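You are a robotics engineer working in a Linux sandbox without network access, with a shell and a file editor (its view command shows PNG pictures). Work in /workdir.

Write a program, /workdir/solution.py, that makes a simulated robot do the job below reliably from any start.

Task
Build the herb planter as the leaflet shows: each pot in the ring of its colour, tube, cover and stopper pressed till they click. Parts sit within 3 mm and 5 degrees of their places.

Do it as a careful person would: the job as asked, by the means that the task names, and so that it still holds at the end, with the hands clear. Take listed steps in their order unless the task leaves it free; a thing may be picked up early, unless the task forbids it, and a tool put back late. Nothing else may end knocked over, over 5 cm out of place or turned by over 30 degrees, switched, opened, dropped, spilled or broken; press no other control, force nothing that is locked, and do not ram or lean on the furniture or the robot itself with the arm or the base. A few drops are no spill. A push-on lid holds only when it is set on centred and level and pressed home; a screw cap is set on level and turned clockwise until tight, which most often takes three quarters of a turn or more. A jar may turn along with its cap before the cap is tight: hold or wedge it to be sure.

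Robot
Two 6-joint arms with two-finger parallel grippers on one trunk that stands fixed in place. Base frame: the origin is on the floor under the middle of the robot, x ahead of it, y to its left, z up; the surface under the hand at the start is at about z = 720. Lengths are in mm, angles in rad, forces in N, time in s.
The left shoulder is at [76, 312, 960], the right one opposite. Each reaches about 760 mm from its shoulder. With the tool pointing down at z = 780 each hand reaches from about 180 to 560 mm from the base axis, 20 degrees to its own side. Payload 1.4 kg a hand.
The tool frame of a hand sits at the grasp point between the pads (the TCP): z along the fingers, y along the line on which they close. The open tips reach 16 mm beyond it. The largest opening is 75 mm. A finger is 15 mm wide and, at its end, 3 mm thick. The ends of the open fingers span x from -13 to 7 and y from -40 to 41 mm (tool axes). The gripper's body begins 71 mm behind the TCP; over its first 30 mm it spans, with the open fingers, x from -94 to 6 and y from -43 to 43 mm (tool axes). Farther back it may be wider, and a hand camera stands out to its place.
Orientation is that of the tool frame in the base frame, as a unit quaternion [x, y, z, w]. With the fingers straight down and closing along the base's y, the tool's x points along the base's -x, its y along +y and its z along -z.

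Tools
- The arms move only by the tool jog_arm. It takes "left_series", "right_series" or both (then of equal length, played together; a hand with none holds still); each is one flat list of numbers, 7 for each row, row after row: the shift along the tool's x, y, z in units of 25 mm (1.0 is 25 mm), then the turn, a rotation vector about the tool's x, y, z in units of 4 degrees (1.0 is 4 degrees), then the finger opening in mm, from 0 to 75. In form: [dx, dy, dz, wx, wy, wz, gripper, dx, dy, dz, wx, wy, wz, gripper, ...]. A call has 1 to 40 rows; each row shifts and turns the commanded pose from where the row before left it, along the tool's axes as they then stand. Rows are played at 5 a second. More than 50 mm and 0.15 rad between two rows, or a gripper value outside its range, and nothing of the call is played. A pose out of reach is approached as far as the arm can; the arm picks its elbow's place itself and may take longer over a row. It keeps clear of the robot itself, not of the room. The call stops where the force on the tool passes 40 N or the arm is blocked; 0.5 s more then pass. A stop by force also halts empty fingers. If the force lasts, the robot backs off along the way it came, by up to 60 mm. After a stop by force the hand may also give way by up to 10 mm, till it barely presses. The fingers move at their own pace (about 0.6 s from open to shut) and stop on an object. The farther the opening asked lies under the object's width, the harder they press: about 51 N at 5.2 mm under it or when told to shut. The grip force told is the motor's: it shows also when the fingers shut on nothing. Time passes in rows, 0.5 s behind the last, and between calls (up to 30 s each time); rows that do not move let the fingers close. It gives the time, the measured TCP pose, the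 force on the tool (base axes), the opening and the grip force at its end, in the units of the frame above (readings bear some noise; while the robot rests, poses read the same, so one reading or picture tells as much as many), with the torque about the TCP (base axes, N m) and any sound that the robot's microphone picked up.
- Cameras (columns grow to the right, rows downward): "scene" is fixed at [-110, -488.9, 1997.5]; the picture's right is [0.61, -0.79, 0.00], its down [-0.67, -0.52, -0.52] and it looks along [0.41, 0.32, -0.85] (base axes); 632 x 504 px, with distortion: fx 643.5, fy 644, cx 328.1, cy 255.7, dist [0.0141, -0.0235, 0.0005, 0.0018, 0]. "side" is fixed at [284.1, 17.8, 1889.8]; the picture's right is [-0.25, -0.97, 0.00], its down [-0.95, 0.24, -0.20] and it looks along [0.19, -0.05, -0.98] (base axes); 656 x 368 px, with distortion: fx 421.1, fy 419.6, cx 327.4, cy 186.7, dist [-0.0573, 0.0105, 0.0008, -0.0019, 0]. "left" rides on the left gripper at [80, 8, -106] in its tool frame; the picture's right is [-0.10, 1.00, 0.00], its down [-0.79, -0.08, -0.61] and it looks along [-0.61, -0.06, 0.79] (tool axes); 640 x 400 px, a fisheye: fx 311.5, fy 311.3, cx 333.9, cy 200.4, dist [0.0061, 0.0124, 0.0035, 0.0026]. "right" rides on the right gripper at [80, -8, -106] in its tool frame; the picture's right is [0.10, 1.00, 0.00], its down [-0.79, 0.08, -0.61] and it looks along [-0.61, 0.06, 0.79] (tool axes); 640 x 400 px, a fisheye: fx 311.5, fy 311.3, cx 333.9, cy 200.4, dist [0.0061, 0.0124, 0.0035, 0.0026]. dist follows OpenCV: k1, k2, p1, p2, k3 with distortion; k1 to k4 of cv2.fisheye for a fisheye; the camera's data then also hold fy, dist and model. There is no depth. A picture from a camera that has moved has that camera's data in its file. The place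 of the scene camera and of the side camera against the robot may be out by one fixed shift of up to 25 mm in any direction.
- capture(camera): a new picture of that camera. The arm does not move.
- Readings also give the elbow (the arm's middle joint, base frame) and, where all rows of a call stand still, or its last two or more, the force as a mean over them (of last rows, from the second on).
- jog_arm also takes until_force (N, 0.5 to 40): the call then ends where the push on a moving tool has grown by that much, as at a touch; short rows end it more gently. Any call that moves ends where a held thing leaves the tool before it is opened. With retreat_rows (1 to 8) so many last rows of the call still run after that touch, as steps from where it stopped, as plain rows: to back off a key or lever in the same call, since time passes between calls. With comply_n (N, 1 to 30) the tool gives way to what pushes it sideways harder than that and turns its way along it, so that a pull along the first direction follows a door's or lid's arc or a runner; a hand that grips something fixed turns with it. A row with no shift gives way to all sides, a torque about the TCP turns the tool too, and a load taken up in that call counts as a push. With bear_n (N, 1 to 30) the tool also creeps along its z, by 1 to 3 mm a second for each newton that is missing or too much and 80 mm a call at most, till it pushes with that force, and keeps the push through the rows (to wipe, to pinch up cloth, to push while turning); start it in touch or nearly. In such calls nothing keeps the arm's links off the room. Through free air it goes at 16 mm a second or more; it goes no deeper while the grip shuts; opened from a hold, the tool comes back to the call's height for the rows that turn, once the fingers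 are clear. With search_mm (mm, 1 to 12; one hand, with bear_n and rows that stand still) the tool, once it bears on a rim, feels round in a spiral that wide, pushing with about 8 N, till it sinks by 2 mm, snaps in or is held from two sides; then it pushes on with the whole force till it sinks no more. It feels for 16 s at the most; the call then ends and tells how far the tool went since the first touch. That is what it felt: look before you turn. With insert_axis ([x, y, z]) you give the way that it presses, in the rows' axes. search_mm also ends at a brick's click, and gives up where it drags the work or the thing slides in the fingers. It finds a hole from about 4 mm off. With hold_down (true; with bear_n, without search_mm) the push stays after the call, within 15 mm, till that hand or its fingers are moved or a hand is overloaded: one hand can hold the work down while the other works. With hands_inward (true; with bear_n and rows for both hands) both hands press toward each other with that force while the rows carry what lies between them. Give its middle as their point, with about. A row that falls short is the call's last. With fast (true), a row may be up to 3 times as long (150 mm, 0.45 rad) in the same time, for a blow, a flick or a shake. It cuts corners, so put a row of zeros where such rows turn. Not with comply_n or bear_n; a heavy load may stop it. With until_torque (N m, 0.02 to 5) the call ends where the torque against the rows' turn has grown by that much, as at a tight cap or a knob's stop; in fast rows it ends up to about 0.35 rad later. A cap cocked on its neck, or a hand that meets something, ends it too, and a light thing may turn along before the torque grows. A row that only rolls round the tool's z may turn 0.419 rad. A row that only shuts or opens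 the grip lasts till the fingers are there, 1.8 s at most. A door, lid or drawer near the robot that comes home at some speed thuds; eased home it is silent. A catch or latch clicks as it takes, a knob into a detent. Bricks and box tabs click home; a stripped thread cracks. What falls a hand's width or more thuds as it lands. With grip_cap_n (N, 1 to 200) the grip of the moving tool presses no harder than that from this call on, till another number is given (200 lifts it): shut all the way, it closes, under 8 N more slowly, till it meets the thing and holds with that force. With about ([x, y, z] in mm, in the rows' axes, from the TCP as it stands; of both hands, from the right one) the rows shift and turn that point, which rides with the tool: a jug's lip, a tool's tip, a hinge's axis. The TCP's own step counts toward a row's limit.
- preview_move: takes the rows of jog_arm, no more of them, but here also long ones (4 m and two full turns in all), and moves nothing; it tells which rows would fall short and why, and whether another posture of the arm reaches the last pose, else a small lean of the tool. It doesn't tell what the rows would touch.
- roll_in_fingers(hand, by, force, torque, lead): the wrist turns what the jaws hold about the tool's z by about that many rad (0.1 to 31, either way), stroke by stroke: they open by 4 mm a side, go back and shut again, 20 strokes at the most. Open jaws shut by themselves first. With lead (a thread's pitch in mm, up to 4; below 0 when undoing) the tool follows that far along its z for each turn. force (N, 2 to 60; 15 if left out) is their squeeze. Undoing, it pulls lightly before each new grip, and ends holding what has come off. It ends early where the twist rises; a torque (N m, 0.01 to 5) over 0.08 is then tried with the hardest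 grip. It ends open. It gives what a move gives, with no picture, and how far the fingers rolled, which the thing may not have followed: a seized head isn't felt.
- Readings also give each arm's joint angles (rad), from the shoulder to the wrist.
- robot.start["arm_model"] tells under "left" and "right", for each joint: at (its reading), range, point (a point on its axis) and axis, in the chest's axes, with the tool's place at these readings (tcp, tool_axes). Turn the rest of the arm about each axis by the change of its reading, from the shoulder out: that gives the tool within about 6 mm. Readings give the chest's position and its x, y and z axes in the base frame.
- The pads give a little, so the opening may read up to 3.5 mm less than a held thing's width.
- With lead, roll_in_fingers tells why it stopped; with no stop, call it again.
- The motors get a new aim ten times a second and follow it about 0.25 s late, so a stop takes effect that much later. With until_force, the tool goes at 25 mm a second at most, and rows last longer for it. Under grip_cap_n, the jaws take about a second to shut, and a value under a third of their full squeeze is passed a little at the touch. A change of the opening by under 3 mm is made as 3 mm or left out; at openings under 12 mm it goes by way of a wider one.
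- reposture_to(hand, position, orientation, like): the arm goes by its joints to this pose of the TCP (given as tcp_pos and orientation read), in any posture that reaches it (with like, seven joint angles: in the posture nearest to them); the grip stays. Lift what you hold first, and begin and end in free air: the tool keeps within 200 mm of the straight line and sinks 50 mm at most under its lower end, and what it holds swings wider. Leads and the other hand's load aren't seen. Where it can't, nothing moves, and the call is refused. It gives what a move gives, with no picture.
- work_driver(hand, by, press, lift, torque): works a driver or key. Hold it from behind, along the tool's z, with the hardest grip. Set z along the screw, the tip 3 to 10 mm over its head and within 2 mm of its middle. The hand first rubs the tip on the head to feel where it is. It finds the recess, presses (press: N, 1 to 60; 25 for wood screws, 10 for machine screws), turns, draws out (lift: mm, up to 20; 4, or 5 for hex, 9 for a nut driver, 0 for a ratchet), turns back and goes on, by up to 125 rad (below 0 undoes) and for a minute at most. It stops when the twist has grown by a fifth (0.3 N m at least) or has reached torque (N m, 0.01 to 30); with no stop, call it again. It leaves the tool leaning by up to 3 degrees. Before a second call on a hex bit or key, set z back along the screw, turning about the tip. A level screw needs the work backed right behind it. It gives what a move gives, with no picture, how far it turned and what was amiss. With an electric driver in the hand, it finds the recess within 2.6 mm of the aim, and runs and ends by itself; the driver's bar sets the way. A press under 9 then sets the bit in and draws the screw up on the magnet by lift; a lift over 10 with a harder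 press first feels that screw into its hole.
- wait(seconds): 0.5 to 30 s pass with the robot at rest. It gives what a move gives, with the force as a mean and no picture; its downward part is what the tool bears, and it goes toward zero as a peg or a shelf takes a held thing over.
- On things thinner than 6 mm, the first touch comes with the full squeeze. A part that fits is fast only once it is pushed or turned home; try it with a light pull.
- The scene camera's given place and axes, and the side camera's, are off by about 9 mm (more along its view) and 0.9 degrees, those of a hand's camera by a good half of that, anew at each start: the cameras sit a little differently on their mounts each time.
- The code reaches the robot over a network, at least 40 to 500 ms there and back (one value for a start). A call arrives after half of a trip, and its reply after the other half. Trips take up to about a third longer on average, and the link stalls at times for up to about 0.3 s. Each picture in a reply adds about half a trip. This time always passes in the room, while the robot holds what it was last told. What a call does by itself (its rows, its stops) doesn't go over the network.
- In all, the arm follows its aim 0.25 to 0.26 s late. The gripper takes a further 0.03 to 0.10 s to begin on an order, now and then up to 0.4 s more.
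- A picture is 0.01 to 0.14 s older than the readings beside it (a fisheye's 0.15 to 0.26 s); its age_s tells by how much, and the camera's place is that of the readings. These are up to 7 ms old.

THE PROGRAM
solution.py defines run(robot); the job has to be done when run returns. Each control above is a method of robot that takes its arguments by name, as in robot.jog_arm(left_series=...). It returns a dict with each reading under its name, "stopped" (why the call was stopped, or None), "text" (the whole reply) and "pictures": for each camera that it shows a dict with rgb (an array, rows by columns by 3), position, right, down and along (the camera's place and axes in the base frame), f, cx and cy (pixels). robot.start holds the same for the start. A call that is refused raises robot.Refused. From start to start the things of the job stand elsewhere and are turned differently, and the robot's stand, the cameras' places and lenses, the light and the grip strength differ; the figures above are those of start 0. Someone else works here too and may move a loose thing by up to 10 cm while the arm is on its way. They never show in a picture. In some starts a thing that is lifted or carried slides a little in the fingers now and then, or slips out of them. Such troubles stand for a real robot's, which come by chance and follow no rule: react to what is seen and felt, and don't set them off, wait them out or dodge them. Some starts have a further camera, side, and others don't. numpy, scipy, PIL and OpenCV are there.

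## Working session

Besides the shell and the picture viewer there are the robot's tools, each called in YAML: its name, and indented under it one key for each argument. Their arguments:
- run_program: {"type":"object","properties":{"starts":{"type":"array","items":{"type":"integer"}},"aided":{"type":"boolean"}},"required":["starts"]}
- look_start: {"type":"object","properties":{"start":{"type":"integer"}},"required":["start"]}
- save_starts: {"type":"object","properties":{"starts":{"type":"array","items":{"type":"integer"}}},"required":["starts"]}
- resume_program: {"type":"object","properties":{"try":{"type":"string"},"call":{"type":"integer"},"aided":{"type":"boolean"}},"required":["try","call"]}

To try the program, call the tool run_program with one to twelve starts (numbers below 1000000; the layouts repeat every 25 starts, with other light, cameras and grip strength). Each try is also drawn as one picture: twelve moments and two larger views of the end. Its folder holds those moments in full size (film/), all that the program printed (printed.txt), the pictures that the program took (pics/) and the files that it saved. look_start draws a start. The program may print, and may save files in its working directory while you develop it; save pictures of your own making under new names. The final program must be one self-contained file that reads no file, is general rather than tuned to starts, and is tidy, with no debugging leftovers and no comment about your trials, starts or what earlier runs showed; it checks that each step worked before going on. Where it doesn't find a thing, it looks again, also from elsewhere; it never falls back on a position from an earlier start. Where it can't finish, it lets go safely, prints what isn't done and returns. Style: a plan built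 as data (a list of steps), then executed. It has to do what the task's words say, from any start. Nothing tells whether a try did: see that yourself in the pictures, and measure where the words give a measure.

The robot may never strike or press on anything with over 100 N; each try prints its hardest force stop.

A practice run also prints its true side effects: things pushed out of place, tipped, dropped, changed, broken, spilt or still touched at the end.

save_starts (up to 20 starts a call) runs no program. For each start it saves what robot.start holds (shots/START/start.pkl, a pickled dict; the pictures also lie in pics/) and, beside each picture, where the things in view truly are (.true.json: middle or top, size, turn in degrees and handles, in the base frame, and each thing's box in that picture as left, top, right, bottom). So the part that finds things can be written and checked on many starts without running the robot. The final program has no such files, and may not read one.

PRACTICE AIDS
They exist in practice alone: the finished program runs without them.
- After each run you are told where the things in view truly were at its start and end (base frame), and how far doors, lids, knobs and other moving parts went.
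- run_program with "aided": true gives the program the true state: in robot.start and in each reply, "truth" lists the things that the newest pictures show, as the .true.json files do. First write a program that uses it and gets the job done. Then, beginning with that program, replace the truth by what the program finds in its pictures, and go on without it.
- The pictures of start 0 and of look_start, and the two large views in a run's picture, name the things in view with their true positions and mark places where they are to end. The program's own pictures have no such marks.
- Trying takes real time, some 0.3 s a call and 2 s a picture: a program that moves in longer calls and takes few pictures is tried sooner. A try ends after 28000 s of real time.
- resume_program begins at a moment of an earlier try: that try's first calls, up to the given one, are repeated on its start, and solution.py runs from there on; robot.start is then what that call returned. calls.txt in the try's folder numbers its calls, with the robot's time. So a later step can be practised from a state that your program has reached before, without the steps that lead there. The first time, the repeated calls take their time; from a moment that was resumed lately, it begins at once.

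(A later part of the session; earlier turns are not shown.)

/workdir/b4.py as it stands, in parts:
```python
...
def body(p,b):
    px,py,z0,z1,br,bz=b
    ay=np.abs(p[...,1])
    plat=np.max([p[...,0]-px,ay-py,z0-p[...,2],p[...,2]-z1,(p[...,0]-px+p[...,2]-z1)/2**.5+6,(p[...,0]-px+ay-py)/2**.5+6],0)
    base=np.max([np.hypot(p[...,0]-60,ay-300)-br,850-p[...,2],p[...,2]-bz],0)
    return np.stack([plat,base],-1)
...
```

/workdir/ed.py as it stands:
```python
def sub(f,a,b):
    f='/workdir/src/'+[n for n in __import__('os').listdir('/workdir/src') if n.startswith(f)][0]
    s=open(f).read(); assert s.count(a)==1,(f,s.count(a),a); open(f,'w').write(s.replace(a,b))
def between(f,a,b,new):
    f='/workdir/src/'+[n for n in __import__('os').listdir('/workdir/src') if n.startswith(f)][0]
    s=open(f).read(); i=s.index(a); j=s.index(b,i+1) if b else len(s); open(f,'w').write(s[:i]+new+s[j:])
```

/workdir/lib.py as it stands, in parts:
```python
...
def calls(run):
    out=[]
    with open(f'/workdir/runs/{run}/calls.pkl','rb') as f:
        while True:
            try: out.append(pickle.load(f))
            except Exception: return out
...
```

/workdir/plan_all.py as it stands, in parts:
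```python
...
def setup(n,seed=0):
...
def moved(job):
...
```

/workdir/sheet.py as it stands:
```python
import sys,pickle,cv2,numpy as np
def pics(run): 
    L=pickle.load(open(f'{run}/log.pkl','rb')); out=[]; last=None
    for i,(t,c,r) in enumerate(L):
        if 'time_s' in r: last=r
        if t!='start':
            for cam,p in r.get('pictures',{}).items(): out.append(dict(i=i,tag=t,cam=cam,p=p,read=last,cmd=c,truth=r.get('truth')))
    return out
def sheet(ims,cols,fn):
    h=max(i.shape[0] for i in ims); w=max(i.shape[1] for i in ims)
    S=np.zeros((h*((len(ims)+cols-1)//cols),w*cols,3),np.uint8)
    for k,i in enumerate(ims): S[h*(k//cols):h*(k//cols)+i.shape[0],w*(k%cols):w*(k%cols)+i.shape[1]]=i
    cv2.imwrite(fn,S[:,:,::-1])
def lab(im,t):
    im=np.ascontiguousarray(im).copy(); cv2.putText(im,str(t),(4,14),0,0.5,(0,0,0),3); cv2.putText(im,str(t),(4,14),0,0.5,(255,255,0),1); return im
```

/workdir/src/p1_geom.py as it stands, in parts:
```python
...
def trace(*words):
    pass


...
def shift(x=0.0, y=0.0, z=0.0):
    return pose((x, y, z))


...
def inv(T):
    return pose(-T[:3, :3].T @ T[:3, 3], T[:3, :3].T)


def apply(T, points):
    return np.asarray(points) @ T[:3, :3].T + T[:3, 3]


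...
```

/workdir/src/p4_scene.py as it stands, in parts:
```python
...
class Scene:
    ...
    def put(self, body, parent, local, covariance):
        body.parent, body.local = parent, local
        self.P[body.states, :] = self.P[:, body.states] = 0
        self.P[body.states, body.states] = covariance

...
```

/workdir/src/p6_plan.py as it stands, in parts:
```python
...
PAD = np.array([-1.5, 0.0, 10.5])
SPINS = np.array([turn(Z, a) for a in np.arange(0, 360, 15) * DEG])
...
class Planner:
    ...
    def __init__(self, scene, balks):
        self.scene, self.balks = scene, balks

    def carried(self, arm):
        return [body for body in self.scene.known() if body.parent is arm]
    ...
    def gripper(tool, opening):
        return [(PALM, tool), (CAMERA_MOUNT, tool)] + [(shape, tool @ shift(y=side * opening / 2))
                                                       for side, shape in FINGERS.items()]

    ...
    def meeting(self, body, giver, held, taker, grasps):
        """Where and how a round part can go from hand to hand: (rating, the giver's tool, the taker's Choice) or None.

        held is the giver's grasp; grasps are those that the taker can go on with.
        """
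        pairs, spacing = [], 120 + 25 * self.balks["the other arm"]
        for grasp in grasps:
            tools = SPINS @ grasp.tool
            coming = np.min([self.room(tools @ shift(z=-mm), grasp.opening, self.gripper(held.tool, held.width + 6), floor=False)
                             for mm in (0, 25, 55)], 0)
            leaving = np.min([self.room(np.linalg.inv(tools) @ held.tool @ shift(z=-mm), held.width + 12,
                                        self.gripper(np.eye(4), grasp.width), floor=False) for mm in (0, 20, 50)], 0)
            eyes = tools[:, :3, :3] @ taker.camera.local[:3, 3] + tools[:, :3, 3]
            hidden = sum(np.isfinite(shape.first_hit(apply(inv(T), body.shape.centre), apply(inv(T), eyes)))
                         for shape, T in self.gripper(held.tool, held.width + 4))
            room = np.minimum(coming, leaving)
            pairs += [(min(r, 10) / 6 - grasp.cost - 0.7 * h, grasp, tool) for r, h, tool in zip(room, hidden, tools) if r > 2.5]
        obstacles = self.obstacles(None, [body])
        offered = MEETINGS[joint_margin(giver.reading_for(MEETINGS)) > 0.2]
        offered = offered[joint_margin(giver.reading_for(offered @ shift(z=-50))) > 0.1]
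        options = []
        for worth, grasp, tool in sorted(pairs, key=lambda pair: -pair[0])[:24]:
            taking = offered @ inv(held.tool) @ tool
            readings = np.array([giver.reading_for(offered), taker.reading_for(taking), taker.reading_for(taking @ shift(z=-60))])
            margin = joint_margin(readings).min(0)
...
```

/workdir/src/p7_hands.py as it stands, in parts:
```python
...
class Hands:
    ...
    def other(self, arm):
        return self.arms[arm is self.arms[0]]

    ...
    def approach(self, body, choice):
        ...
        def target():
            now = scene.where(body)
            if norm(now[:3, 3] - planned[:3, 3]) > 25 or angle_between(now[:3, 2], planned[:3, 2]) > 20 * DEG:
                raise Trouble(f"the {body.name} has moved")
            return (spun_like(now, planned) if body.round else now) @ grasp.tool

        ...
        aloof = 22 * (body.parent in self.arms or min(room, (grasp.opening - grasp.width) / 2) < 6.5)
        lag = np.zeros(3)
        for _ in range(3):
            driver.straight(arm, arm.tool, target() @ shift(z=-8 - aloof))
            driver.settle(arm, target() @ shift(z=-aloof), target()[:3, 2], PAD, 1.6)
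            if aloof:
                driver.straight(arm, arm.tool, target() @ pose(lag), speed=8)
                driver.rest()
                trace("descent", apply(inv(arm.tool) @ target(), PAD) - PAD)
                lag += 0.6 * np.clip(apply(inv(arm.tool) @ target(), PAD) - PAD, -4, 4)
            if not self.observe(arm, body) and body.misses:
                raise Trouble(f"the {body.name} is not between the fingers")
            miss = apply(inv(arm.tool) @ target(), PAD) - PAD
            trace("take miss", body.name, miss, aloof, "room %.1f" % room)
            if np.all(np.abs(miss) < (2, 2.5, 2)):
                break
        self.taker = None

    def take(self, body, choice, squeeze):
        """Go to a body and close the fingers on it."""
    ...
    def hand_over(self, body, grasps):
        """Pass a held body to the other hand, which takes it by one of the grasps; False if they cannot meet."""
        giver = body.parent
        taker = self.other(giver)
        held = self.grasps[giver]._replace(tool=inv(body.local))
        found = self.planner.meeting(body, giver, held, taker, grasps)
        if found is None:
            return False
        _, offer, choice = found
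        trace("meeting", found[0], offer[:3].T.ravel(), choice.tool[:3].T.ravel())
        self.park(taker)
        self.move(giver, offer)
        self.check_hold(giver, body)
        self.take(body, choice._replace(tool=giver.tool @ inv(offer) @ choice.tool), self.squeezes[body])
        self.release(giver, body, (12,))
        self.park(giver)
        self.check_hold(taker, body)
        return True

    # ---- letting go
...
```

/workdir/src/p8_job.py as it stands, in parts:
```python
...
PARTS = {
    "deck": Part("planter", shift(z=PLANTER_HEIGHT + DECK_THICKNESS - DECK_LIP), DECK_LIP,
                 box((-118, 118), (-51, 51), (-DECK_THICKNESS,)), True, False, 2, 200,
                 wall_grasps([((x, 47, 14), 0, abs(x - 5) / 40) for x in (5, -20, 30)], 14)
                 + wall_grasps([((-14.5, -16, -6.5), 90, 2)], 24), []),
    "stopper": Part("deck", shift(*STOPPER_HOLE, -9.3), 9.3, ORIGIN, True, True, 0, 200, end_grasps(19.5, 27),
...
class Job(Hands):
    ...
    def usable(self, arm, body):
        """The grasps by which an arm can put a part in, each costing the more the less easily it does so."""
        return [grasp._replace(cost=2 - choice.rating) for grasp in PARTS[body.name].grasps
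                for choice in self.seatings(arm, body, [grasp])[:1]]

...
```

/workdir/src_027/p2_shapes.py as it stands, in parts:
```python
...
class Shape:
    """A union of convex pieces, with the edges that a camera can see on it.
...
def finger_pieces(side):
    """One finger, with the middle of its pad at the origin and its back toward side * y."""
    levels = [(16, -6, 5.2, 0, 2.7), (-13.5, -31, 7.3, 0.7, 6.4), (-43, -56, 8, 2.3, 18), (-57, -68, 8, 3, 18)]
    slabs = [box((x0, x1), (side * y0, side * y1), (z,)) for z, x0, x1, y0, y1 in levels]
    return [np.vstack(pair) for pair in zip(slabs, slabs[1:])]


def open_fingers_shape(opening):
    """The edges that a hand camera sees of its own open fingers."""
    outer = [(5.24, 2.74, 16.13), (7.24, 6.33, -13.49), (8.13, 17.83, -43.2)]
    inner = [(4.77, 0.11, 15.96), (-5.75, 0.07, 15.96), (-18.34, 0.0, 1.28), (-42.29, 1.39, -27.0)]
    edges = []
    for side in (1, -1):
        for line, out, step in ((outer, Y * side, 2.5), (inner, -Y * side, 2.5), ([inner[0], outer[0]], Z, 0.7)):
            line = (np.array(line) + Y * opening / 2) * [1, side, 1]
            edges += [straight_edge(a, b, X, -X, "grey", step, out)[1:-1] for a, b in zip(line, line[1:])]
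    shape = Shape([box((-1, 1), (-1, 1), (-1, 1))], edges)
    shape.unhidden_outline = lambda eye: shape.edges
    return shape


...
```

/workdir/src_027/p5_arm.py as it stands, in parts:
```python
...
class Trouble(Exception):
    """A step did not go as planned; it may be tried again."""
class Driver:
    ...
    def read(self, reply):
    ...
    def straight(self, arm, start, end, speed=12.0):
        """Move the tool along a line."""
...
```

```bash
cd /workdir && grep -h "descent" runs/02[6-9]_start*/trace.txt | cut -c1-120 | awk '{print}' | wc -l; grep -H "descent" runs/02[6-9]_start*/trace.txt | python3 -c "
import sys,re
for l in sys.stdin:
    m=re.findall(r'-?\d+\.?\d*',l.split('descent')[1])
    v=list(map(float,m))
    if max(abs(x) for x in v)>3.5: print(l.strip()[:140])
"; grep -H "meeting" runs/02[2-9]_start*/trace.txt | cut -c1-70
```

```text
170
runs/027_start13/trace.txt:[290] descent [ 4.4  -2.74  4.59]
runs/027_start13/trace.txt:[311] descent [-3.54  2.77 -5.53]
runs/027_start6/trace.txt:[246] descent [ 1.87  5.63 -5.37]
runs/028_start16/trace.txt:[277] descent [-8.36  3.34 -4.45]
runs/028_start18/trace.txt:[532] descent [-1.11 -3.56 -1.87]
runs/028_start21/trace.txt:[303] descent [ 2.54 -4.49  0.33]
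runs/028_start24/trace.txt:[427] descent [2.94 0.76 4.79]
runs/028_start24/trace.txt:[460] descent [-0.61  4.2   1.68]
runs/028_start24/trace.txt:[472] descent [-2.24  5.79  4.58]
runs/028_start24/trace.txt:[484] descent [-1.19  5.66  3.58]
runs/028_start9/trace.txt:[254] descent [-4.84 -1.28 -2.12]
runs/029_start11/trace.txt:[893] descent [ 0.14 -5.42  3.66]
runs/029_start14/trace.txt:[768] descent [-1.26  4.69  0.98]
runs/029_start16/trace.txt:[259] descent [ 0.56 -1.66  3.9 ]
runs/029_start16/trace.txt:[279] descent [-3.63  2.46 -4.21]
runs/029_start2/trace.txt:[203] descent [ 1.51 -8.82 13.72]
runs/029_start2/trace.txt:[255] descent [ 0.68 -0.69 14.51]
runs/029_start2/trace.txt:[265] descent [ 0.41 -1.24 13.72]
runs/029_start2/trace.txt:[271] descent [ 0.99 -0.65 14.31]
runs/029_start2/trace.txt:[299] descent [-1.23 -0.2  15.34]
runs/029_start2/trace.txt:[305] descent [-1.27 -1.45 15.88]
runs/029_start2/trace.txt:[311] descent [ 0.85  0.19 13.3 ]
runs/029_start2/trace.txt:[334] descent [ 0.8  -2.31 15.85]
runs/029_start2/trace.txt:[340] descent [ 1.68 -1.68 15.44]
runs/029_start2/trace.txt:[348] descent [ 0.89 -1.24 15.16]
runs/029_start2/trace.txt:[371] descent [ 0.38 -1.6  15.49]
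runs/029_start2/trace.txt:[377] descent [-2.02 -0.14 16.68]
runs/029_start2/trace.txt:[383] descent [ 1.01 -0.03 13.99]
runs/029_start2/trace.txt:[403] descent [ 0.83 -0.94 15.56]
runs/029_start2/trace.txt:[411] descent [ 0.81 -0.91 15.7 ]
runs/029_start2/trace.txt:[419] descent [-0.58 -0.27 15.92]
runs/029_start2/trace.txt:[443] descent [ 1.43 -2.55 15.45]
runs/029_start2/trace.txt:[449] descent [-1.45 -0.54 16.45]
runs/029_start2/trace.txt:[455] descent [ 1.62 -2.33 15.04]
runs/029_start2/trace.txt:[475] descent [-0.32 -0.69 15.61]
runs/029_start2/trace.txt:[481] descent [ 1.58 -1.75 15.43]
runs/029_start2/trace.txt:[487] descent [-1.38 -1.25 16.35]
runs/029_start20/trace.txt:[549] descent [-1.67  1.09  7.77]
runs/029_start20/trace.txt:[753] descent [ 1.44 -4.75  2.44]
runs/029_start20/trace.txt:[763] descent [ 0.29  4.64 -2.48]
runs/022_start0/trace.txt:[250] meeting 3.0546598694956204 [   0.08   
runs/022_start0/trace.txt:[518] meeting 3.6537476400637883 [  -0.5    
runs/022_start20/trace.txt:[325] meeting 3.843381512998081 [  -0.     
runs/022_start20/trace.txt:[495] meeting 3.7285302753098093 [  -0.5   
runs/022_start20/trace.txt:[648] meeting 3.398145378107752 [ -0.     0
runs/022_start5/trace.txt:[278] meeting 3.547031330253433 [  0.32  -0.
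runs/022_start5/trace.txt:[523] meeting 3.8853123356365247 [ -0.29   0
runs/022_start7/trace.txt:[227] meeting 3.555721956105098 [  -0.     -
runs/022_start7/trace.txt:[443] meeting 3.7293370737618905 [  -0.5    
runs/023_start13/trace.txt:[281] meeting 3.865715266454013 [ -0.    -0
runs/023_start15/trace.txt:[375] meeting 3.276114052643214 [ -0.18  -0
runs/023_start15/trace.txt:[608] meeting 3.3026908001351094 [   0.08  
runs/023_start2/trace.txt:[221] meeting 2.330723666838851 [ -0.5    0.
runs/025_start10/trace.txt:[270] meeting 3.177542037682101 [ -0.    -0
runs/025_start11/trace.txt:[304] meeting 1.8576161129231312 [   0.08  
runs/025_start11/trace.txt:[486] meeting 3.6966253208046145 [  -0.5   
runs/025_start11/trace.txt:[612] meeting 2.816328193345691 [   0.5    
runs/025_start11/trace.txt:[745] meeting 4.1774509060490725 [  0.    -
runs/025_start13/trace.txt:[258] meeting 3.865706489026343 [ -0.    -0
runs/025_start13/trace.txt:[540] meeting 2.9770271615084676 [  0.32  -
runs/025_start13/trace.txt:[737] meeting 3.5310859813264486 [  0.32   
runs/025_start2/trace.txt:[352] meeting 2.425083495462866 [ -0.5    0.
runs/025_start2/trace.txt:[378] meeting 2.3558770307887738 [ -0.5    0
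runs/025_start2/trace.txt:[532] meeting 3.867212757262021 [ -0.    -0.
runs/025_start2/trace.txt:[772] meeting 3.7293249785498808 [  -0.5    
runs/025_start23/trace.txt:[326] meeting 3.643883341985389 [  0.32  -0
runs/025_start23/trace.txt:[586] meeting 2.6199010044985593 [   0.08  
runs/025_start23/trace.txt:[619] meeting 2.8259811595170685 [ -0.29   
runs/025_start23/trace.txt:[922] meeting 2.791500938956422 [   0.18   
runs/025_start3/trace.txt:[251] meeting 3.402469541516248 [ -0.29   0.
runs/025_start3/trace.txt:[429] meeting 3.7798447349879387 [ -0.29   0
runs/025_start8/trace.txt:[305] meeting 3.732956586984906 [  -0.     -
runs/025_start8/trace.txt:[473] meeting 3.2339896949075664 [  -0.5    
runs/027_start1/trace.txt:[413] meeting 3.612249047607707 [ -0.    -0.
runs/027_start1/trace.txt:[586] meeting 3.869906582301436 [ -0.29   0.
runs/027_start10/trace.txt:[278] meeting 3.115848983177825 [  0.32  -0
runs/027_start12/trace.txt:[266] meeting 2.0355924758126207 [ -0.41   
runs/027_start12/trace.txt:[461] meeting 3.289895825780331 [   0.08   
runs/027_start13/trace.txt:[320] meeting 3.8630379057884423 [ -0.    -
runs/027_start13/trace.txt:[490] meeting 3.043608690419294 [  -0.     
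runs/027_start13/trace.txt:[674] meeting 3.5693070641833318 [  0.32   
runs/027_start14/trace.txt:[379] meeting 3.299044198198028 [  0.32  -0
runs/027_start14/trace.txt:[568] meeting 3.5880583665324544 [ -0.    -
runs/027_start14/trace.txt:[782] meeting 3.308189851075393 [   0.32   
runs/027_start4/trace.txt:[249] meeting 2.716470040620462 [  0.32  -0.
runs/027_start4/trace.txt:[505] meeting 3.7335573993413993 [ -0.5    0
runs/027_start6/trace.txt:[258] meeting 2.8505379304252925 [  -0.     
runs/027_start9/trace.txt:[274] meeting 3.5829014223081432 [  0.18  -0
runs/027_start9/trace.txt:[466] meeting 2.9303026887141517 [  0.18  -0
runs/027_start9/trace.txt:[706] meeting 4.000243964447467 [  0.    -0.
runs/028_start16/trace.txt:[300] meeting 2.9479074062748625 [  -0.5   
runs/028_start16/trace.txt:[487] meeting 3.0639420168504543 [  -0.5   
runs/028_start17/trace.txt:[260] meeting 2.521437261566704 [  0.18  -0
runs/028_start18/trace.txt:[294] meeting 3.6598690414200195 [  -0.    
runs/028_start18/trace.txt:[504] meeting 3.3147371541924935 [ -0.18  -
runs/028_start18/trace.txt:[808] meeting 3.3976698506524015 [  -0.18  
runs/028_start19/trace.txt:[254] meeting 3.151222707960322 [  -0.5    
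runs/028_start21/trace.txt:[308] meeting 2.8559629194834475 [   0.08  
runs/028_start21/trace.txt:[502] meeting 2.9685852287285117 [   0.08  
runs/028_start22/trace.txt:[253] meeting 3.6935179061002494 [  -0.    
runs/028_start22/trace.txt:[417] meeting 3.601024436735944 [ -0.29   0
runs/028_start24/trace.txt:[438] meeting 2.8303500210425128 [ -0.29   
runs/028_start24/trace.txt:[674] meeting 2.972232289947389 [  -0.5    
runs/028_start9/trace.txt:[266] meeting 2.8646399531727322 [  0.18  -0
runs/028_start9/trace.txt:[455] meeting 3.1452897645277673 [ -0.5   -0
runs/029_start11/trace.txt:[305] meeting 3.319279725869856 [  -0.     
runs/029_start11/trace.txt:[427] meeting 0.7980161137669368 [  -0.41  
runs/029_start11/trace.txt:[728] meeting 2.7627075638668916 [   0.5   
runs/029_start11/trace.txt:[871] meeting 3.9126446606741503 [  0.    -
runs/029_start14/trace.txt:[310] meeting 3.5233424735413132 [  0.32  -
runs/029_start14/trace.txt:[499] meeting 3.7222710265773884 [ -0.    -
runs/029_start14/trace.txt:[745] meeting 3.3107161414758295 [   0.32  
runs/029_start16/trace.txt:[284] meeting 2.1767970916480106 [  -0.41  
runs/029_start16/trace.txt:[500] meeting 3.066332699310096 [  -0.5    
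runs/029_start18/trace.txt:[284] meeting 3.6789857686252803 [  -0.    
runs/029_start18/trace.txt:[460] meeting 3.267292036077426 [ -0.18  -0
runs/029_start2/trace.txt:[239] meeting 2.1430687439988363 [  -0.5    
runs/029_start2/trace.txt:[277] meeting 2.0361334167405714 [  -0.5    
runs/029_start2/trace.txt:[317] meeting 1.994531197469273 [  -0.5     
runs/029_start2/trace.txt:[354] meeting 1.9036369824734123 [  -0.5    
runs/029_start2/trace.txt:[386] meeting 1.9171559477694837 [  -0.5    
runs/029_start2/trace.txt:[425] meeting 1.157592780132309 [  -0.5     
runs/029_start2/trace.txt:[458] meeting 1.1581624396034143 [  -0.5    
runs/029_start20/trace.txt:[359] meeting 3.7070542364168886 [  -0.    
runs/029_start20/trace.txt:[534] meeting 2.938368762181444 [  -0.     
runs/029_start20/trace.txt:[730] meeting 3.4717329648445725 [  0.    -
runs/029_start22/trace.txt:[278] meeting 3.3631718197022424 [  0.32  -
runs/029_start22/trace.txt:[493] meeting 3.5721767809092757 [ -0.29   
runs/029_start8/trace.txt:[333] meeting 3.6815200564203683 [  -0.     
runs/029_start8/trace.txt:[535] meeting 3.6065436280210923 [ -0.29   0
runs/029_start8/trace.txt:[740] meeting 4.014952406472091 [  0.    -0.
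```

```bash
cd /workdir && python3 - <<'E'
import glob,re
for f in sorted(glob.glob('runs/02[2-9]_start*/trace.txt')):
    L=open(f).read().split('\n')
    for i,l in enumerate(L):
        if '] meeting' in l:
            for m in L[i+1:i+60]:
                if 'take miss' in m:
                    name=m.split()[3]
                    room=m.split('room')[-1] if 'room' in m else '?'
                    if name in('stopper',) or (room!='?' and float(room)<5):
                        print(f.split('/')[1],l.split()[0],l.split()[2][:4],m[:100])
                    break
E
```

```text
023_start2 [221] 2.33 [242] take miss stopper [-0.83  1.53 14.02]
025_start2 [352] 2.42 [374] take miss stopper [-3.18 -7.99 13.74]
025_start2 [378] 2.35 [400] take miss stopper [11.03 -7.2   6.19]
027_start13 [490] 3.04 [507] take miss cover [-1.31 -0.26  1.  ] 22 room -0.2
028_start24 [438] 2.83 [461] take miss tube [-0.03  2.77  1.54] 22 room 3.6
028_start24 [674] 2.97 [695] take miss cover [-0.57 -3.82  0.71] 22 room 1.6
029_start2 [239] 2.14 [256] take miss stopper [ 0.54  0.1  15.79] 22 room 2.6
029_start2 [277] 2.03 [300] take miss stopper [ 0.31  0.18 16.47] 22 room 2.5
029_start2 [317] 1.99 [335] take miss stopper [ 1.01 -1.72 17.02] 22 room 2.5
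029_start2 [354] 1.90 [372] take miss stopper [ 0.29 -0.56 16.34] 22 room 2.5
029_start2 [386] 1.91 [404] take miss stopper [ 1.32 -0.82 16.54] 22 room 2.4
029_start2 [425] 1.15 [444] take miss stopper [ 1.49 -0.81 15.86] 22 room 2.4
029_start2 [458] 1.15 [476] take miss stopper [ 0.96 -0.86 16.69] 22 room 2.4
029_start20 [534] 2.93 [550] take miss cover [-1.86 -1.1   6.83] 22 room 1.9
```

```bash
cd /workdir && cat pv.py | head -40; sed -n 1,186p src/p1*
```

```text
# pv.py RUN FROM TO [hand] : the program's pictures as a sheet
from lib import *
import sys
C=calls(sys.argv[1]); ims=[lab(np.clip(255*(r['pictures'][a['camera']]['rgb']/255)**.8,0,255).astype(np.uint8),'%d %s'%(i,a['camera'])) for i,(k,a,r) in enumerate(C) if k=='capture' and int(sys.argv[2])<=i<=int(sys.argv[3]) and a['camera'].startswith((sys.argv[4:] or [''])[0])]
ims=[ims[i] for i in np.unique(np.linspace(0,len(ims)-1,min(9,len(ims))).astype(int))]
sheet(ims,3,'v/a.jpg')
"""Build the herb planter of the leaflet with two soft arms and their hand cameras.

Lengths are in mm and angles in rad, unless a name says degrees.  A pose is a 4x4 matrix, a twist is
(shift, rotation vector).  PLAN at the end of the file lists the steps; run() executes them.
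"""
import copy
import itertools
from collections import namedtuple
from contextlib import suppress
from functools import cached_property

import cv2
import numpy as np
from scipy.spatial import ConvexHull
from scipy.spatial.transform import Rotation

# ----------------------------------------------------------------------------------------------- geometry

DEG = np.pi / 180
X, Y, Z = np.eye(3)
DOWN = np.diag([-1.0, 1.0, -1.0, 1.0])
TABLE = 720.0


def trace(*words):
    pass


def rot(v):
    return cv2.Rodrigues(np.asarray(v, float).reshape(3))[0]


def pose(p=(0, 0, 0), R=None):
    T = np.eye(4)
    T[:3, 3] = p
    if R is not None:
        T[:3, :3] = R
    return T


def shift(x=0.0, y=0.0, z=0.0):
    return pose((x, y, z))


def turn(axis, angle):
    return pose(R=rot(axis * angle))


def inv(T):
    return pose(-T[:3, :3].T @ T[:3, 3], T[:3, :3].T)


def apply(T, points):
    return np.asarray(points) @ T[:3, :3].T + T[:3, 3]


def carry(poses, points):
    """Points that ride on each of a stack of poses."""
    return np.einsum("nij,kj->nki", poses[:, :3, :3], points) + poses[:, None, :3, 3]


def norm(v):
    return np.sqrt(np.sum(np.square(v), axis=-1))


def unit(v):
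    return np.asarray(v) / (norm(v)[..., None] + 1e-12)


def twist(x):
    return pose(x[:3], rot(x[3:]))


def untwist(T):
    return np.r_[T[:3, 3], Rotation.from_matrix(T[:3, :3]).as_rotvec()]


def adjoint(T):
    """Matrix that takes a twist given in the frame T into the frame that T is given in."""
    A = np.zeros((6, 6))
    A[:3, :3] = A[3:, 3:] = T[:3, :3]
    A[:3, 3:] = np.cross(T[:3, 3], T[:3, :3].T).T
    return A


def spread(mm, degrees, frame=None):
    """Covariance of a twist, from standard deviations along and about the axes of a frame."""
    C = np.diag(np.r_[np.ones(3) * mm, np.ones(3) * degrees * DEG] ** 2)
    return C if frame is None else adjoint(frame) @ C @ adjoint(frame).T


def angle_between(a, b):
    return float(np.arccos(np.clip(unit(a) @ unit(b), -1, 1)))


def wrap(angle):
    return (angle + np.pi) % (2 * np.pi) - np.pi


def yaw_of(T):
    return float(np.arctan2(T[1, 0], T[0, 0]))


def levelled(T, height):
    return pose((*T[:2, 3], height), rot(Z * yaw_of(T)))


def spun_like(T, model):
    """The pose T, spun about its own z till it is nearest to a model pose."""
    R = T[:3, :3].T @ model[:3, :3]
    return T @ turn(Z, np.arctan2(R[1, 0] - R[0, 1], R[0, 0] + R[1, 1]))


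def ramp(x, low, high):
    return np.clip((x - low) / (high - low), 0, 1)


def tool_pose(point, heading, lean):
    """Tool at a point, its fingers leaning from straight down toward a heading."""
    return pose(point) @ turn(Z, heading) @ turn(Y, -lean) @ DOWN


# --------------------------------------------------------------------------------------------- kinematics

SIDE = {"left": 1, "right": -1}
LINKS = (((60, 300, 960), Z), ((20, 0, 0), Y), ((0, 0, 264), Y), ((245, 0, 60), Y), ((0, 0, -74), X), ((0, 0, 0), Z))
FLANGE = shift(-44, 0, -166.3) @ DOWN
JOINT_LOW = np.array([-2.0, -1.535, 0.035 - np.pi / 2, -1.535 - np.pi / 2, -1.535, -2.059])
JOINT_HIGH = np.array([2.0, 2.059, 3.054 - np.pi / 2, 1.535 - np.pi / 2, 1.535, 2.059])


def joints_from_reading(side, q):
    return np.array([-side * q[0], q[1], q[3] - np.pi / 2, q[4] - np.pi / 2, side * (q[5] - np.pi / 2), side * q[6]])


def reading_from_joints(side, q):
    return [-side * q[0], q[1], 0.0, q[2] + np.pi / 2, q[3] + np.pi / 2, side * q[4] + np.pi / 2, side * q[5]]


def link_frames(side, q):
    T, frames = np.eye(4), []
    for ((x, y, z), axis), angle in zip(LINKS, q):
        T = T @ pose((x, y * side, z), rot(axis * angle))
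        frames.append(T)
    return frames


def forward(side, q):
    return link_frames(side, q)[-1] @ FLANGE


def joint_twists(side, q):
    """Base-frame twist of each joint, one to a column."""
    frames = link_frames(side, q)
    axes = np.array([T[:3, :3] @ axis for T, (_, axis) in zip(frames, LINKS)])
    return np.vstack([np.cross([T[:3, 3] for T in frames], axes).T, axes.T])


def inverse(side, T):
    """Joint angles for a tool pose or a stack of them; NaN where the arm is too short."""
    R = T[..., :3, :3]
    wrist = T[..., :3, 3] - 166.3 * R[..., 2] - 44 * R[..., 0] - [60, 300 * side, 960]
    base = np.arctan2(wrist[..., 1], wrist[..., 0])
    c, s = np.cos(base)[..., None], np.sin(base)[..., None]
    radial, across = c * R[..., 0, :] + s * R[..., 1, :], c * R[..., 1, :] - s * R[..., 0, :]
    pitch = np.arctan2(-radial[..., 2], -R[..., 2, 2])
    r = norm(wrist[..., :2]) - 20 + 74 * np.sin(pitch)
    z = wrist[..., 2] + 74 * np.cos(pitch)
    upper, lower, span = 264, np.hypot(245, 60), np.hypot(r, z)
    span = np.where((span > 120) & (span < upper + lower - 1), span, np.nan)
    shoulder = np.arctan2(r, z) - np.arccos((upper**2 + span**2 - lower**2) / (2 * upper * span))
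    elbow = np.pi - np.arccos((upper**2 + lower**2 - span**2) / (2 * upper * lower)) - np.arctan2(245, 60)
    return np.stack([base, shoulder, elbow, pitch - shoulder - elbow, np.arcsin(np.clip(across[..., 2], -1, 1)),
                     np.arctan2(-across[..., 0], across[..., 1])], -1)


def stretch(q):
    """From 0 to 1, how near an arm is to its full length, where it follows its commands badly."""
    return ramp(-np.nan_to_num(q[..., 2]), 0.5, 1.3)


def joint_margin(q):
    """Angle left to the nearest joint limit; negative for a pose out of reach."""
    return np.nan_to_num(np.minimum(q - JOINT_LOW, JOINT_HIGH - q).min(-1), nan=-1.0)
```

```bash
cd /workdir && export OMP_NUM_THREADS=1; python - <<'E'
from lib import *
C=calls('029_start2')
ims=[]
for i,(k,a,r) in enumerate(C):
    if k=='capture' and 238<=i<=272:
        print(i,a['camera'])
        ims.append(lab(np.clip(255*(r['pictures'][a['camera']]['rgb']/255)**.8,0,255).astype(np.uint8),'%d %s'%(i,a['camera'])))
sheet(ims[:4],2,'v/a.jpg')
E
ls runs/029_start2 runs/029_start2/film; cat lib.py | head -40
```

```text
239 left
243 left
247 right
250 right
256 right
266 right
272 right
runs/029_start2:
calls.pkl
calls.txt
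film
film.png
pics
printed.txt
solution.py
trace.txt
tracks.pkl

runs/029_start2/film:
00_0s.png
01_22s.png
02_47s.png
03_108s.png
04_137s.png
05_176s.png
06_220s.png
07_274s.png
08_343s.png
09_474s.png
10_585s.png
11_707s.png
import glob,pickle,json
for f in sorted(glob.glob('/workdir/src/p*.py')): exec(compile(open(f).read(),f,'exec'))
np.set_printoptions(precision=2,suppress=True,linewidth=200)
from sheet import sheet,lab,pics
def draw(pic,shape,T,screens=(),k=1,im=None,col=(0,255,0)):
    if im is None: im=cv2.resize(np.clip(255*(pic.rgb/255)**.7,0,255).astype(np.uint8),None,fx=k,fy=k,interpolation=cv2.INTER_CUBIC)
    e,_=pic.visible_edges(shape,T,screens)
    if len(e):
        for u,v in pic.trace(T,e)[0]: cv2.circle(im,(int(round((u+.5)*k*8-4)),int(round((v+.5)*k*8-4))),6,col,-1,cv2.LINE_AA,3)
    return im
def crop(pic,shape,T,screens=(),size=300,t=''):
    c=apply(T,shape.centre); uv=pic.project(c); r=max(20,1.15*shape.radius*311/norm(c)); k=size/2/r
    M=np.array([[k,0,size/2-k*uv[0]],[0,k,size/2-k*uv[1]]])
    im=cv2.warpAffine(np.clip(255*(pic.rgb/255)**.7,0,255).astype(np.uint8),M,(size,size),flags=cv2.INTER_CUBIC)
    e,_=pic.visible_edges(shape,T,screens)
    if len(e):
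        for u,v in pic.trace(T,e)[0]@M[:,:2].T+M[:,2]: cv2.circle(im,(int(u*8),int(v*8)),6,(0,255,0),-1,cv2.LINE_AA,3)
    return lab(im,t)
def mount0(h):
    s=SIDE[h]; U,_,V=np.linalg.svd(np.array([[-.098*s,-.7866,-.610],[.9951,-.0785*s,-.059*s],[0,-.613,.790]])); return pose((79.5,7.65*s,-106.3),U@V)
def calls(run):
    out=[]
    with open(f'/workdir/runs/{run}/calls.pkl','rb') as f:
        while True:
            try: out.append(pickle.load(f))
            except Exception: return out
TRUE={'planter':'teal planter','deck':'planter deck','orange pot':'basil pot','purple pot':'purple basil pot','yellow pot':'oregano pot','float':'level float','tube':'gauge tube','cover':'gauge cover','stopper':'filler stopper','pot board':'herb pot board','parts board':'planter parts board'}
def truth0(s):
    T={}
    for f in glob.glob(f'/workdir/shots/{s%25}/pics/*.true.json'):
        for t in json.load(open(f))['things']: T[t['name']]=t
    return T
def replay(run):
    arms=[Arm('left'),Arm('right')]; sc=Scene(arms,things()); P=[]
    for k,a,r in calls(run):
        if 'time_s' in r:
            for arm in arms: sc.follow(arm,joints_from_reading(arm.side,r[arm.name+'_joint angles'])); arm.opening=r[arm.name+'_gripper_width']
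        if k=='capture': P.append(Picture(r['pictures'][a['camera']],arms[a['camera']=='right']))
    return sc,P
def tracks(run):
```

View /workdir/v/a.jpg

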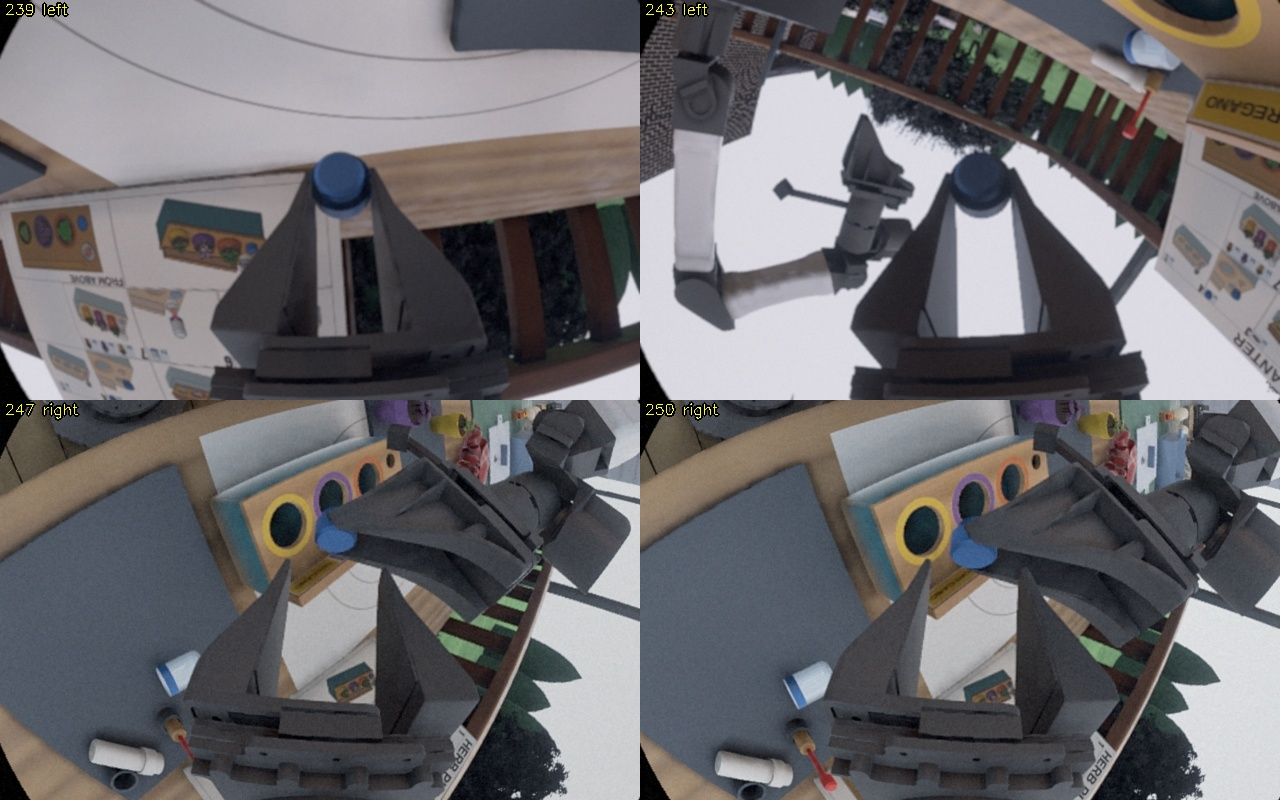

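```bash
cd /workdir && cp -r src src_029 && cat plan_all.py
```

```text
# offline check of the planning on layouts, from the true places (lying parts get a random direction); seed>0 also displaces things
from lib import *
import sys,time
class Fake:
    Refused=Exception
    def __init__(s,n): s.start=pickle.load(open(f'/workdir/shots/{n%25}/start.pkl','rb'))
def setup(n,seed=0):
    rng=np.random.default_rng(seed*100+n); job=Job(Fake(n)); sc=job.scene; T=truth0(n)
    T.setdefault('herb pot board',dict(centre=[470,260,725],yaw=-90,tilt=0,foot_top_z=[720,730]))
    for arm in job.arms: arm.joints=arm.reading_for(station(arm,*HOME)); arm.grip=arm.opening=75
    for name in ['pot board','parts board','cups','planter','deck','float','tube','cover','orange pot','purple pot','yellow pot','stopper']:
        b=sc[name]
        if name=='cups': sc.put(b,sc['parts board'],np.eye(4),0); continue
        t=T[TRUE[name]]; best=(-99,None)
        for k in range(60):
            c=np.array(t['centre']); z0=t['foot_top_z'][0]
            if seed and name not in('float','deck','planter') and not b.fixed: c=c+rng.uniform(0,70)*rot(Z*rng.uniform(0,7))@X
            if b.round and 60<t['tilt']<120:
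                a=(t['yaw']-90)*DEG if name=='tube' and t['tilt']==88 and not seed else rng.uniform(0,6.28)
                R=turn(Z,a)@b.shape.rests[-1][0]
            else: R=turn(Z,t['yaw']*DEG)@b.shape.rests[0][0]
            m=apply(R,b.shape.centre); W=pose((c[0]-m[0],c[1]-m[1],TABLE if b.floor else sc.ground(c[None])[0][0]))@R
            g=job.planner.gaps(W[None],b.shape.points,[(o.shape,sc.where(o)) for o in sc.known() if 'board' not in o.name],False)[0]
            if g>best[0]: best=(g,W)
            if g>(5 if seed else -1) or not b.round or name=='float': break
        sc.put(b,None,best[1],0)
    job.front=max(apply(b.local,b.shape.corners)[:,0].min() for b in sc.known() if 'board' in b.name)-45
    return job
def moved(job):
    sc=job.scene; pl=sc['planter']; notes=[]
    for _ in range(5):
        start=pl.local; goal,bl=job.berth(); bl=[b for b in bl if b.name!='deck']
        if not bl: break
        b=bl[0]; st=sc.where(b); ok=False; picks=job.picks(b)[:12]
        for where in itertools.islice(job.free_spots(b,st,apply(st,b.shape.centre),[(pl.shape,T) for T in between(start,goal,16)]),60):
            if any(job.place_choices(c.arm,b,where,45,[c.grasp]) for c in picks): b.local=where; ok=True; break
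        notes.append('aside %s %s'%(b.name,ok or 'NONE'))
        if not ok: break
    pl.local=goal; notes.append('%d,%d'%tuple(goal[:2,3]))
    return notes
if __name__=='__main__':
  seed=int(sys.argv[1])
  for n in map(int,sys.argv[2:]):
    job=setup(n,seed); sc=job.scene; t0=time.time(); out=moved(job)
    for step in [s for s in PLAN if s.arguments]:
        name=step.arguments[0]; b=sc[name]
        lying=[o for o in sc.known() if o.round and not o.parent and abs(o.local[2,2])<.5]
        us={a:job.usable(a,b) for a in job.arms}; c=job.best_pick(b,us); how=''
        if c is None: c=job.best_pick(b,us,lying); how='!'
        if c is None: c=job.any_pick(b,1); how='PUT'
        if c is None or how or c.rating<-1:
            m=apply(b.local,b.shape.centre)
            out.append('%s:%s@%d,%d'%(name[:4],'NONE' if c is None else '%s%s%.1f'%(c.arm.name[0],how,c.rating),*m[:2]))
        sc.put(b,sc[PARTS[name].host],PARTS[name].seat,0)
        if name=='deck': b.top=798
    print(n,*out,'%ds'%(time.time()-t0),flush=True)
```

```bash
cd /workdir && export OMP_NUM_THREADS=1 && cat > mt.py <<'E'
# mt.py: hand-over options for each held grasp of each part
from plan_all import *
job=setup(0); moved(job); sc=job.scene
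sc.put(sc['deck'],sc['planter'],PARTS['deck'].seat,0); sc['deck'].top=798
for name in ['stopper','tube','float','cover','orange pot']:
    b=sc[name]; part=PARTS[name]
    out=[]
    for giver in job.arms:
        taker=job.other(giver); us=job.usable(taker,b)
        row=[]
        for g in part.other_grasps[:24]:
            f=job.planner.meeting(b,giver,g,taker,us); row.append('%4.1f'%f[0] if f else '  - ')
        print(name,giver.name,' '.join(row),flush=True)
    sc.put(b,sc[part.host],part.seat,0)
E
time python mt.py > v/mt_old.txt; cat v/mt_old.txt
```

```text
stopper right   -    -    -   2.1  2.5  2.6  2.8  2.3  1.8   -    -    -   2.2
stopper left   -    -    -   2.0  2.7  2.6  3.1  2.8  2.3   -    -    -   1.1
tube right  2.0  3.0  3.8  3.5  3.5  3.5  3.2  3.2  3.0  1.9   -    -   3.3  3.8  3.8  3.5  3.5  3.5  3.2  3.2  3.2  3.0   -    - 
tube left  1.3  2.4  3.2  3.2  3.2  3.3  3.4  3.4  3.3  1.8   -    -   2.5  3.2  3.4  3.3  3.1  3.3  3.4  3.4  3.4  3.0   -    - 
float right  3.8  4.3  4.3  4.3  3.9  4.0  3.6  3.6  3.7  3.3  2.6   - 
float left  3.1  4.0  4.0  3.8  3.8  3.8  3.9  3.9  3.8  3.4  2.7   - 
cover right   -   2.6  3.3  3.5  3.6  3.8  3.8  3.7  3.2  1.5   -    -    -   1.1  2.4  2.8  3.6  3.6  3.6  3.5  3.0  2.3   -    - 
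cover left   -   2.6  2.8  3.2  3.7  4.0  3.8  3.8  3.8  2.2   -    -    -   2.3  1.6  2.5  3.8  3.6  3.4  3.5  3.5  1.2   -    - 
orange pot right   -   1.2  2.9   -    -   3.8  3.5  3.6  3.2  1.2   -    -    -    -   1.9  2.7  2.9   -   3.4  3.4  3.0   -    -    - 
orange pot left   -    -    -    -    -   3.7  3.7  3.8  3.5  1.8   -    -    -    -   1.7  2.6  3.4  3.5  3.4  3.5  3.2   -    -    - 
real	1m22.435s
user	1m21.510s
sys	0m0.717s
```

```bash
cd /workdir && export OMP_NUM_THREADS=1 && python - <<'E'
from ed import *
sub('p2','''def open_fingers_shape(opening):''','''def jaws_shape(opening):
    """Both fingers with the space between them."""
    return Shape([np.vstack([a + Y * opening / 2, b - Y * opening / 2]) for a, b in zip(finger_pieces(1), finger_pieces(-1))])


def open_fingers_shape(opening):''')
sub('p6','''        pairs, spacing = [], 120 + 25 * self.balks["the other arm"]
        for grasp in grasps:
            tools = SPINS @ grasp.tool
            coming = np.min([self.room(tools @ shift(z=-mm), grasp.opening, self.gripper(held.tool, held.width + 6), floor=False)
                             for mm in (0, 25, 55)], 0)
            leaving = np.min([self.room(np.linalg.inv(tools) @ held.tool @ shift(z=-mm), held.width + 12,
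                                        self.gripper(np.eye(4), grasp.width), floor=False) for mm in (0, 20, 50)], 0)
''','''        pairs, spacing, needed = [], 120 + 25 * self.balks["the other arm"], 2.5 + 2 * min(2, self.fumbles[body])
        for grasp in grasps:
            tools = SPINS @ grasp.tool
            giving = self.gripper(held.tool, held.width + 6) + [(jaws_shape(held.width), held.tool)]
            taking = self.gripper(np.eye(4), grasp.width) + [(jaws_shape(grasp.width), np.eye(4))]
            coming = np.min([self.room(tools @ shift(z=-mm), grasp.opening, giving, floor=False) for mm in (0, 25, 55)], 0)
            leaving = np.min([self.room(np.linalg.inv(tools) @ held.tool @ shift(z=-mm), held.width + 12, taking, floor=False)
                              for mm in (0, 20, 50)], 0)
''')
sub('p6','zip(room, hidden, tools) if r > 2.5]','zip(room, hidden, tools) if r > needed]')
sub('p6','''        self.scene, self.balks = scene, balks
''','''        self.scene, self.balks = scene, balks
        self.fumbles = Counter()  # for each body, how often a hand has failed to take it over
''')
sub('p1','from collections import namedtuple','from collections import Counter, namedtuple')
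E
time python mt.py > v/mt_new.txt; cat v/mt_new.txt
```

```text
stopper right   -    -    -    -    -    -    -    -    -    -    -    -    - 
stopper left   -    -    -    -    -    -    -    -    -    -    -    -    - 
tube right  2.0  3.0  3.8  3.5  3.5  3.5  3.2  3.2  3.0  1.9   -    -   3.3  3.8  3.8  3.5  3.5  3.5  3.2  3.2  3.2  3.0   -    - 
tube left  1.3  2.4  2.8  3.2  3.2  3.3  3.4  3.4  3.3  1.8   -    -   2.5  2.8  3.4  3.3  3.1  3.3  3.4  3.4  3.4  3.0   -    - 
float right  3.8  4.3  4.3  4.3  3.9  4.0  3.6  3.6  3.7  3.3  2.6   - 
float left  3.1  4.0  4.0  3.8  3.8  3.8  3.9  3.9  3.8  3.4  2.7   - 
cover right   -    -   0.4  2.7  3.3  3.8  3.6  2.8  2.0   -    -    -    -    -    -    -   1.6  1.7   -    -    -    -    -    - 
cover left   -    -   1.3  2.3  3.0  3.6  3.5  2.9  2.4  2.1   -    -    -    -    -    -   1.7  2.7  1.1   -    -    -    -    - 
orange pot right   -   1.2  2.8   -   3.7  3.8  3.5  3.6  2.5  1.2   -    -    -    -    -    -    -    -    -    -    -    -    -    - 
orange pot left   -    -   2.8  3.1  3.2  3.7  3.7  3.6  2.7  1.8   -    -    -    -    -    -    -    -    -    -    -    -    -    - 
real	1m22.205s
user	1m21.466s
sys	0m0.527s
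```

```bash
cd /workdir && export OMP_NUM_THREADS=1 && python - <<'E'
from ed import *
sub('p7','''                trace("descent", apply(inv(arm.tool) @ target(), PAD) - PAD)
                lag += 0.6 * np.clip(apply(inv(arm.tool) @ target(), PAD) - PAD, -4, 4)
''','''                short = apply(inv(arm.tool) @ target(), PAD) - PAD
                trace("descent", short)
                if short[2] > 10:
                    driver.straight(arm, arm.tool, arm.tool @ shift(z=-35))
                    raise Trouble(f"the fingers do not get round the {body.name}")
                lag += 0.6 * np.clip(short, -4, 4)
''')
sub('p7','''        self.take(body, choice._replace(tool=giver.tool @ inv(offer) @ choice.tool), self.squeezes[body])
''','''        try:
            self.take(body, choice._replace(tool=giver.tool @ inv(offer) @ choice.tool), self.squeezes[body])
        except Trouble:
            self.planner.fumbles[body] += 1
            raise
''')
E
(python plan_all.py 0 $(seq 0 12) > v/pa0.txt 2>&1 &) ; timeout 570 python plan_all.py 0 $(seq 13 24) > v/pa1.txt 2>&1; cat v/pa0.txt v/pa1.txt
```

```text
0 375,-46 10s
1 375,38 14s
2 375,-10 stop:lPUT0.9@619,156 16s
3 375,2 12s
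4 375,-46 cove:r-1.6@562,-250 12s
5 375,14 tube:r-1.9@616,-408 cove:r-2.2@509,-402 12s
6 375,-130 tube:r-3.8@578,-546 cove:r-2.4@574,-426 10s
7 375,-46 12s
8 aside yellow pot True 375,-10 yell:r-2.3@315,295 22s
9 375,-130 11s
10 375,-46 12s
13 375,2 deck:rPUT-0.5@270,-291 13s
14 375,-34 deck:rPUT-0.5@263,-396 yell:l-2.5@623,328 13s
15 375,-94 13s
16 375,2 10s
17 375,-70 14s
18 375,-10 14s
19 375,-34 tube:r-1.3@504,-444 12s
20 aside orange pot True 375,-10 oran:l-4.6@452,190 20s
21 395,-70 tube:r-3.2@671,-372 12s
22 375,-10 14s
23 375,2 yell:l-3.6@661,322 12s
24 375,-10 tube:r-3.0@547,-372 7s
```

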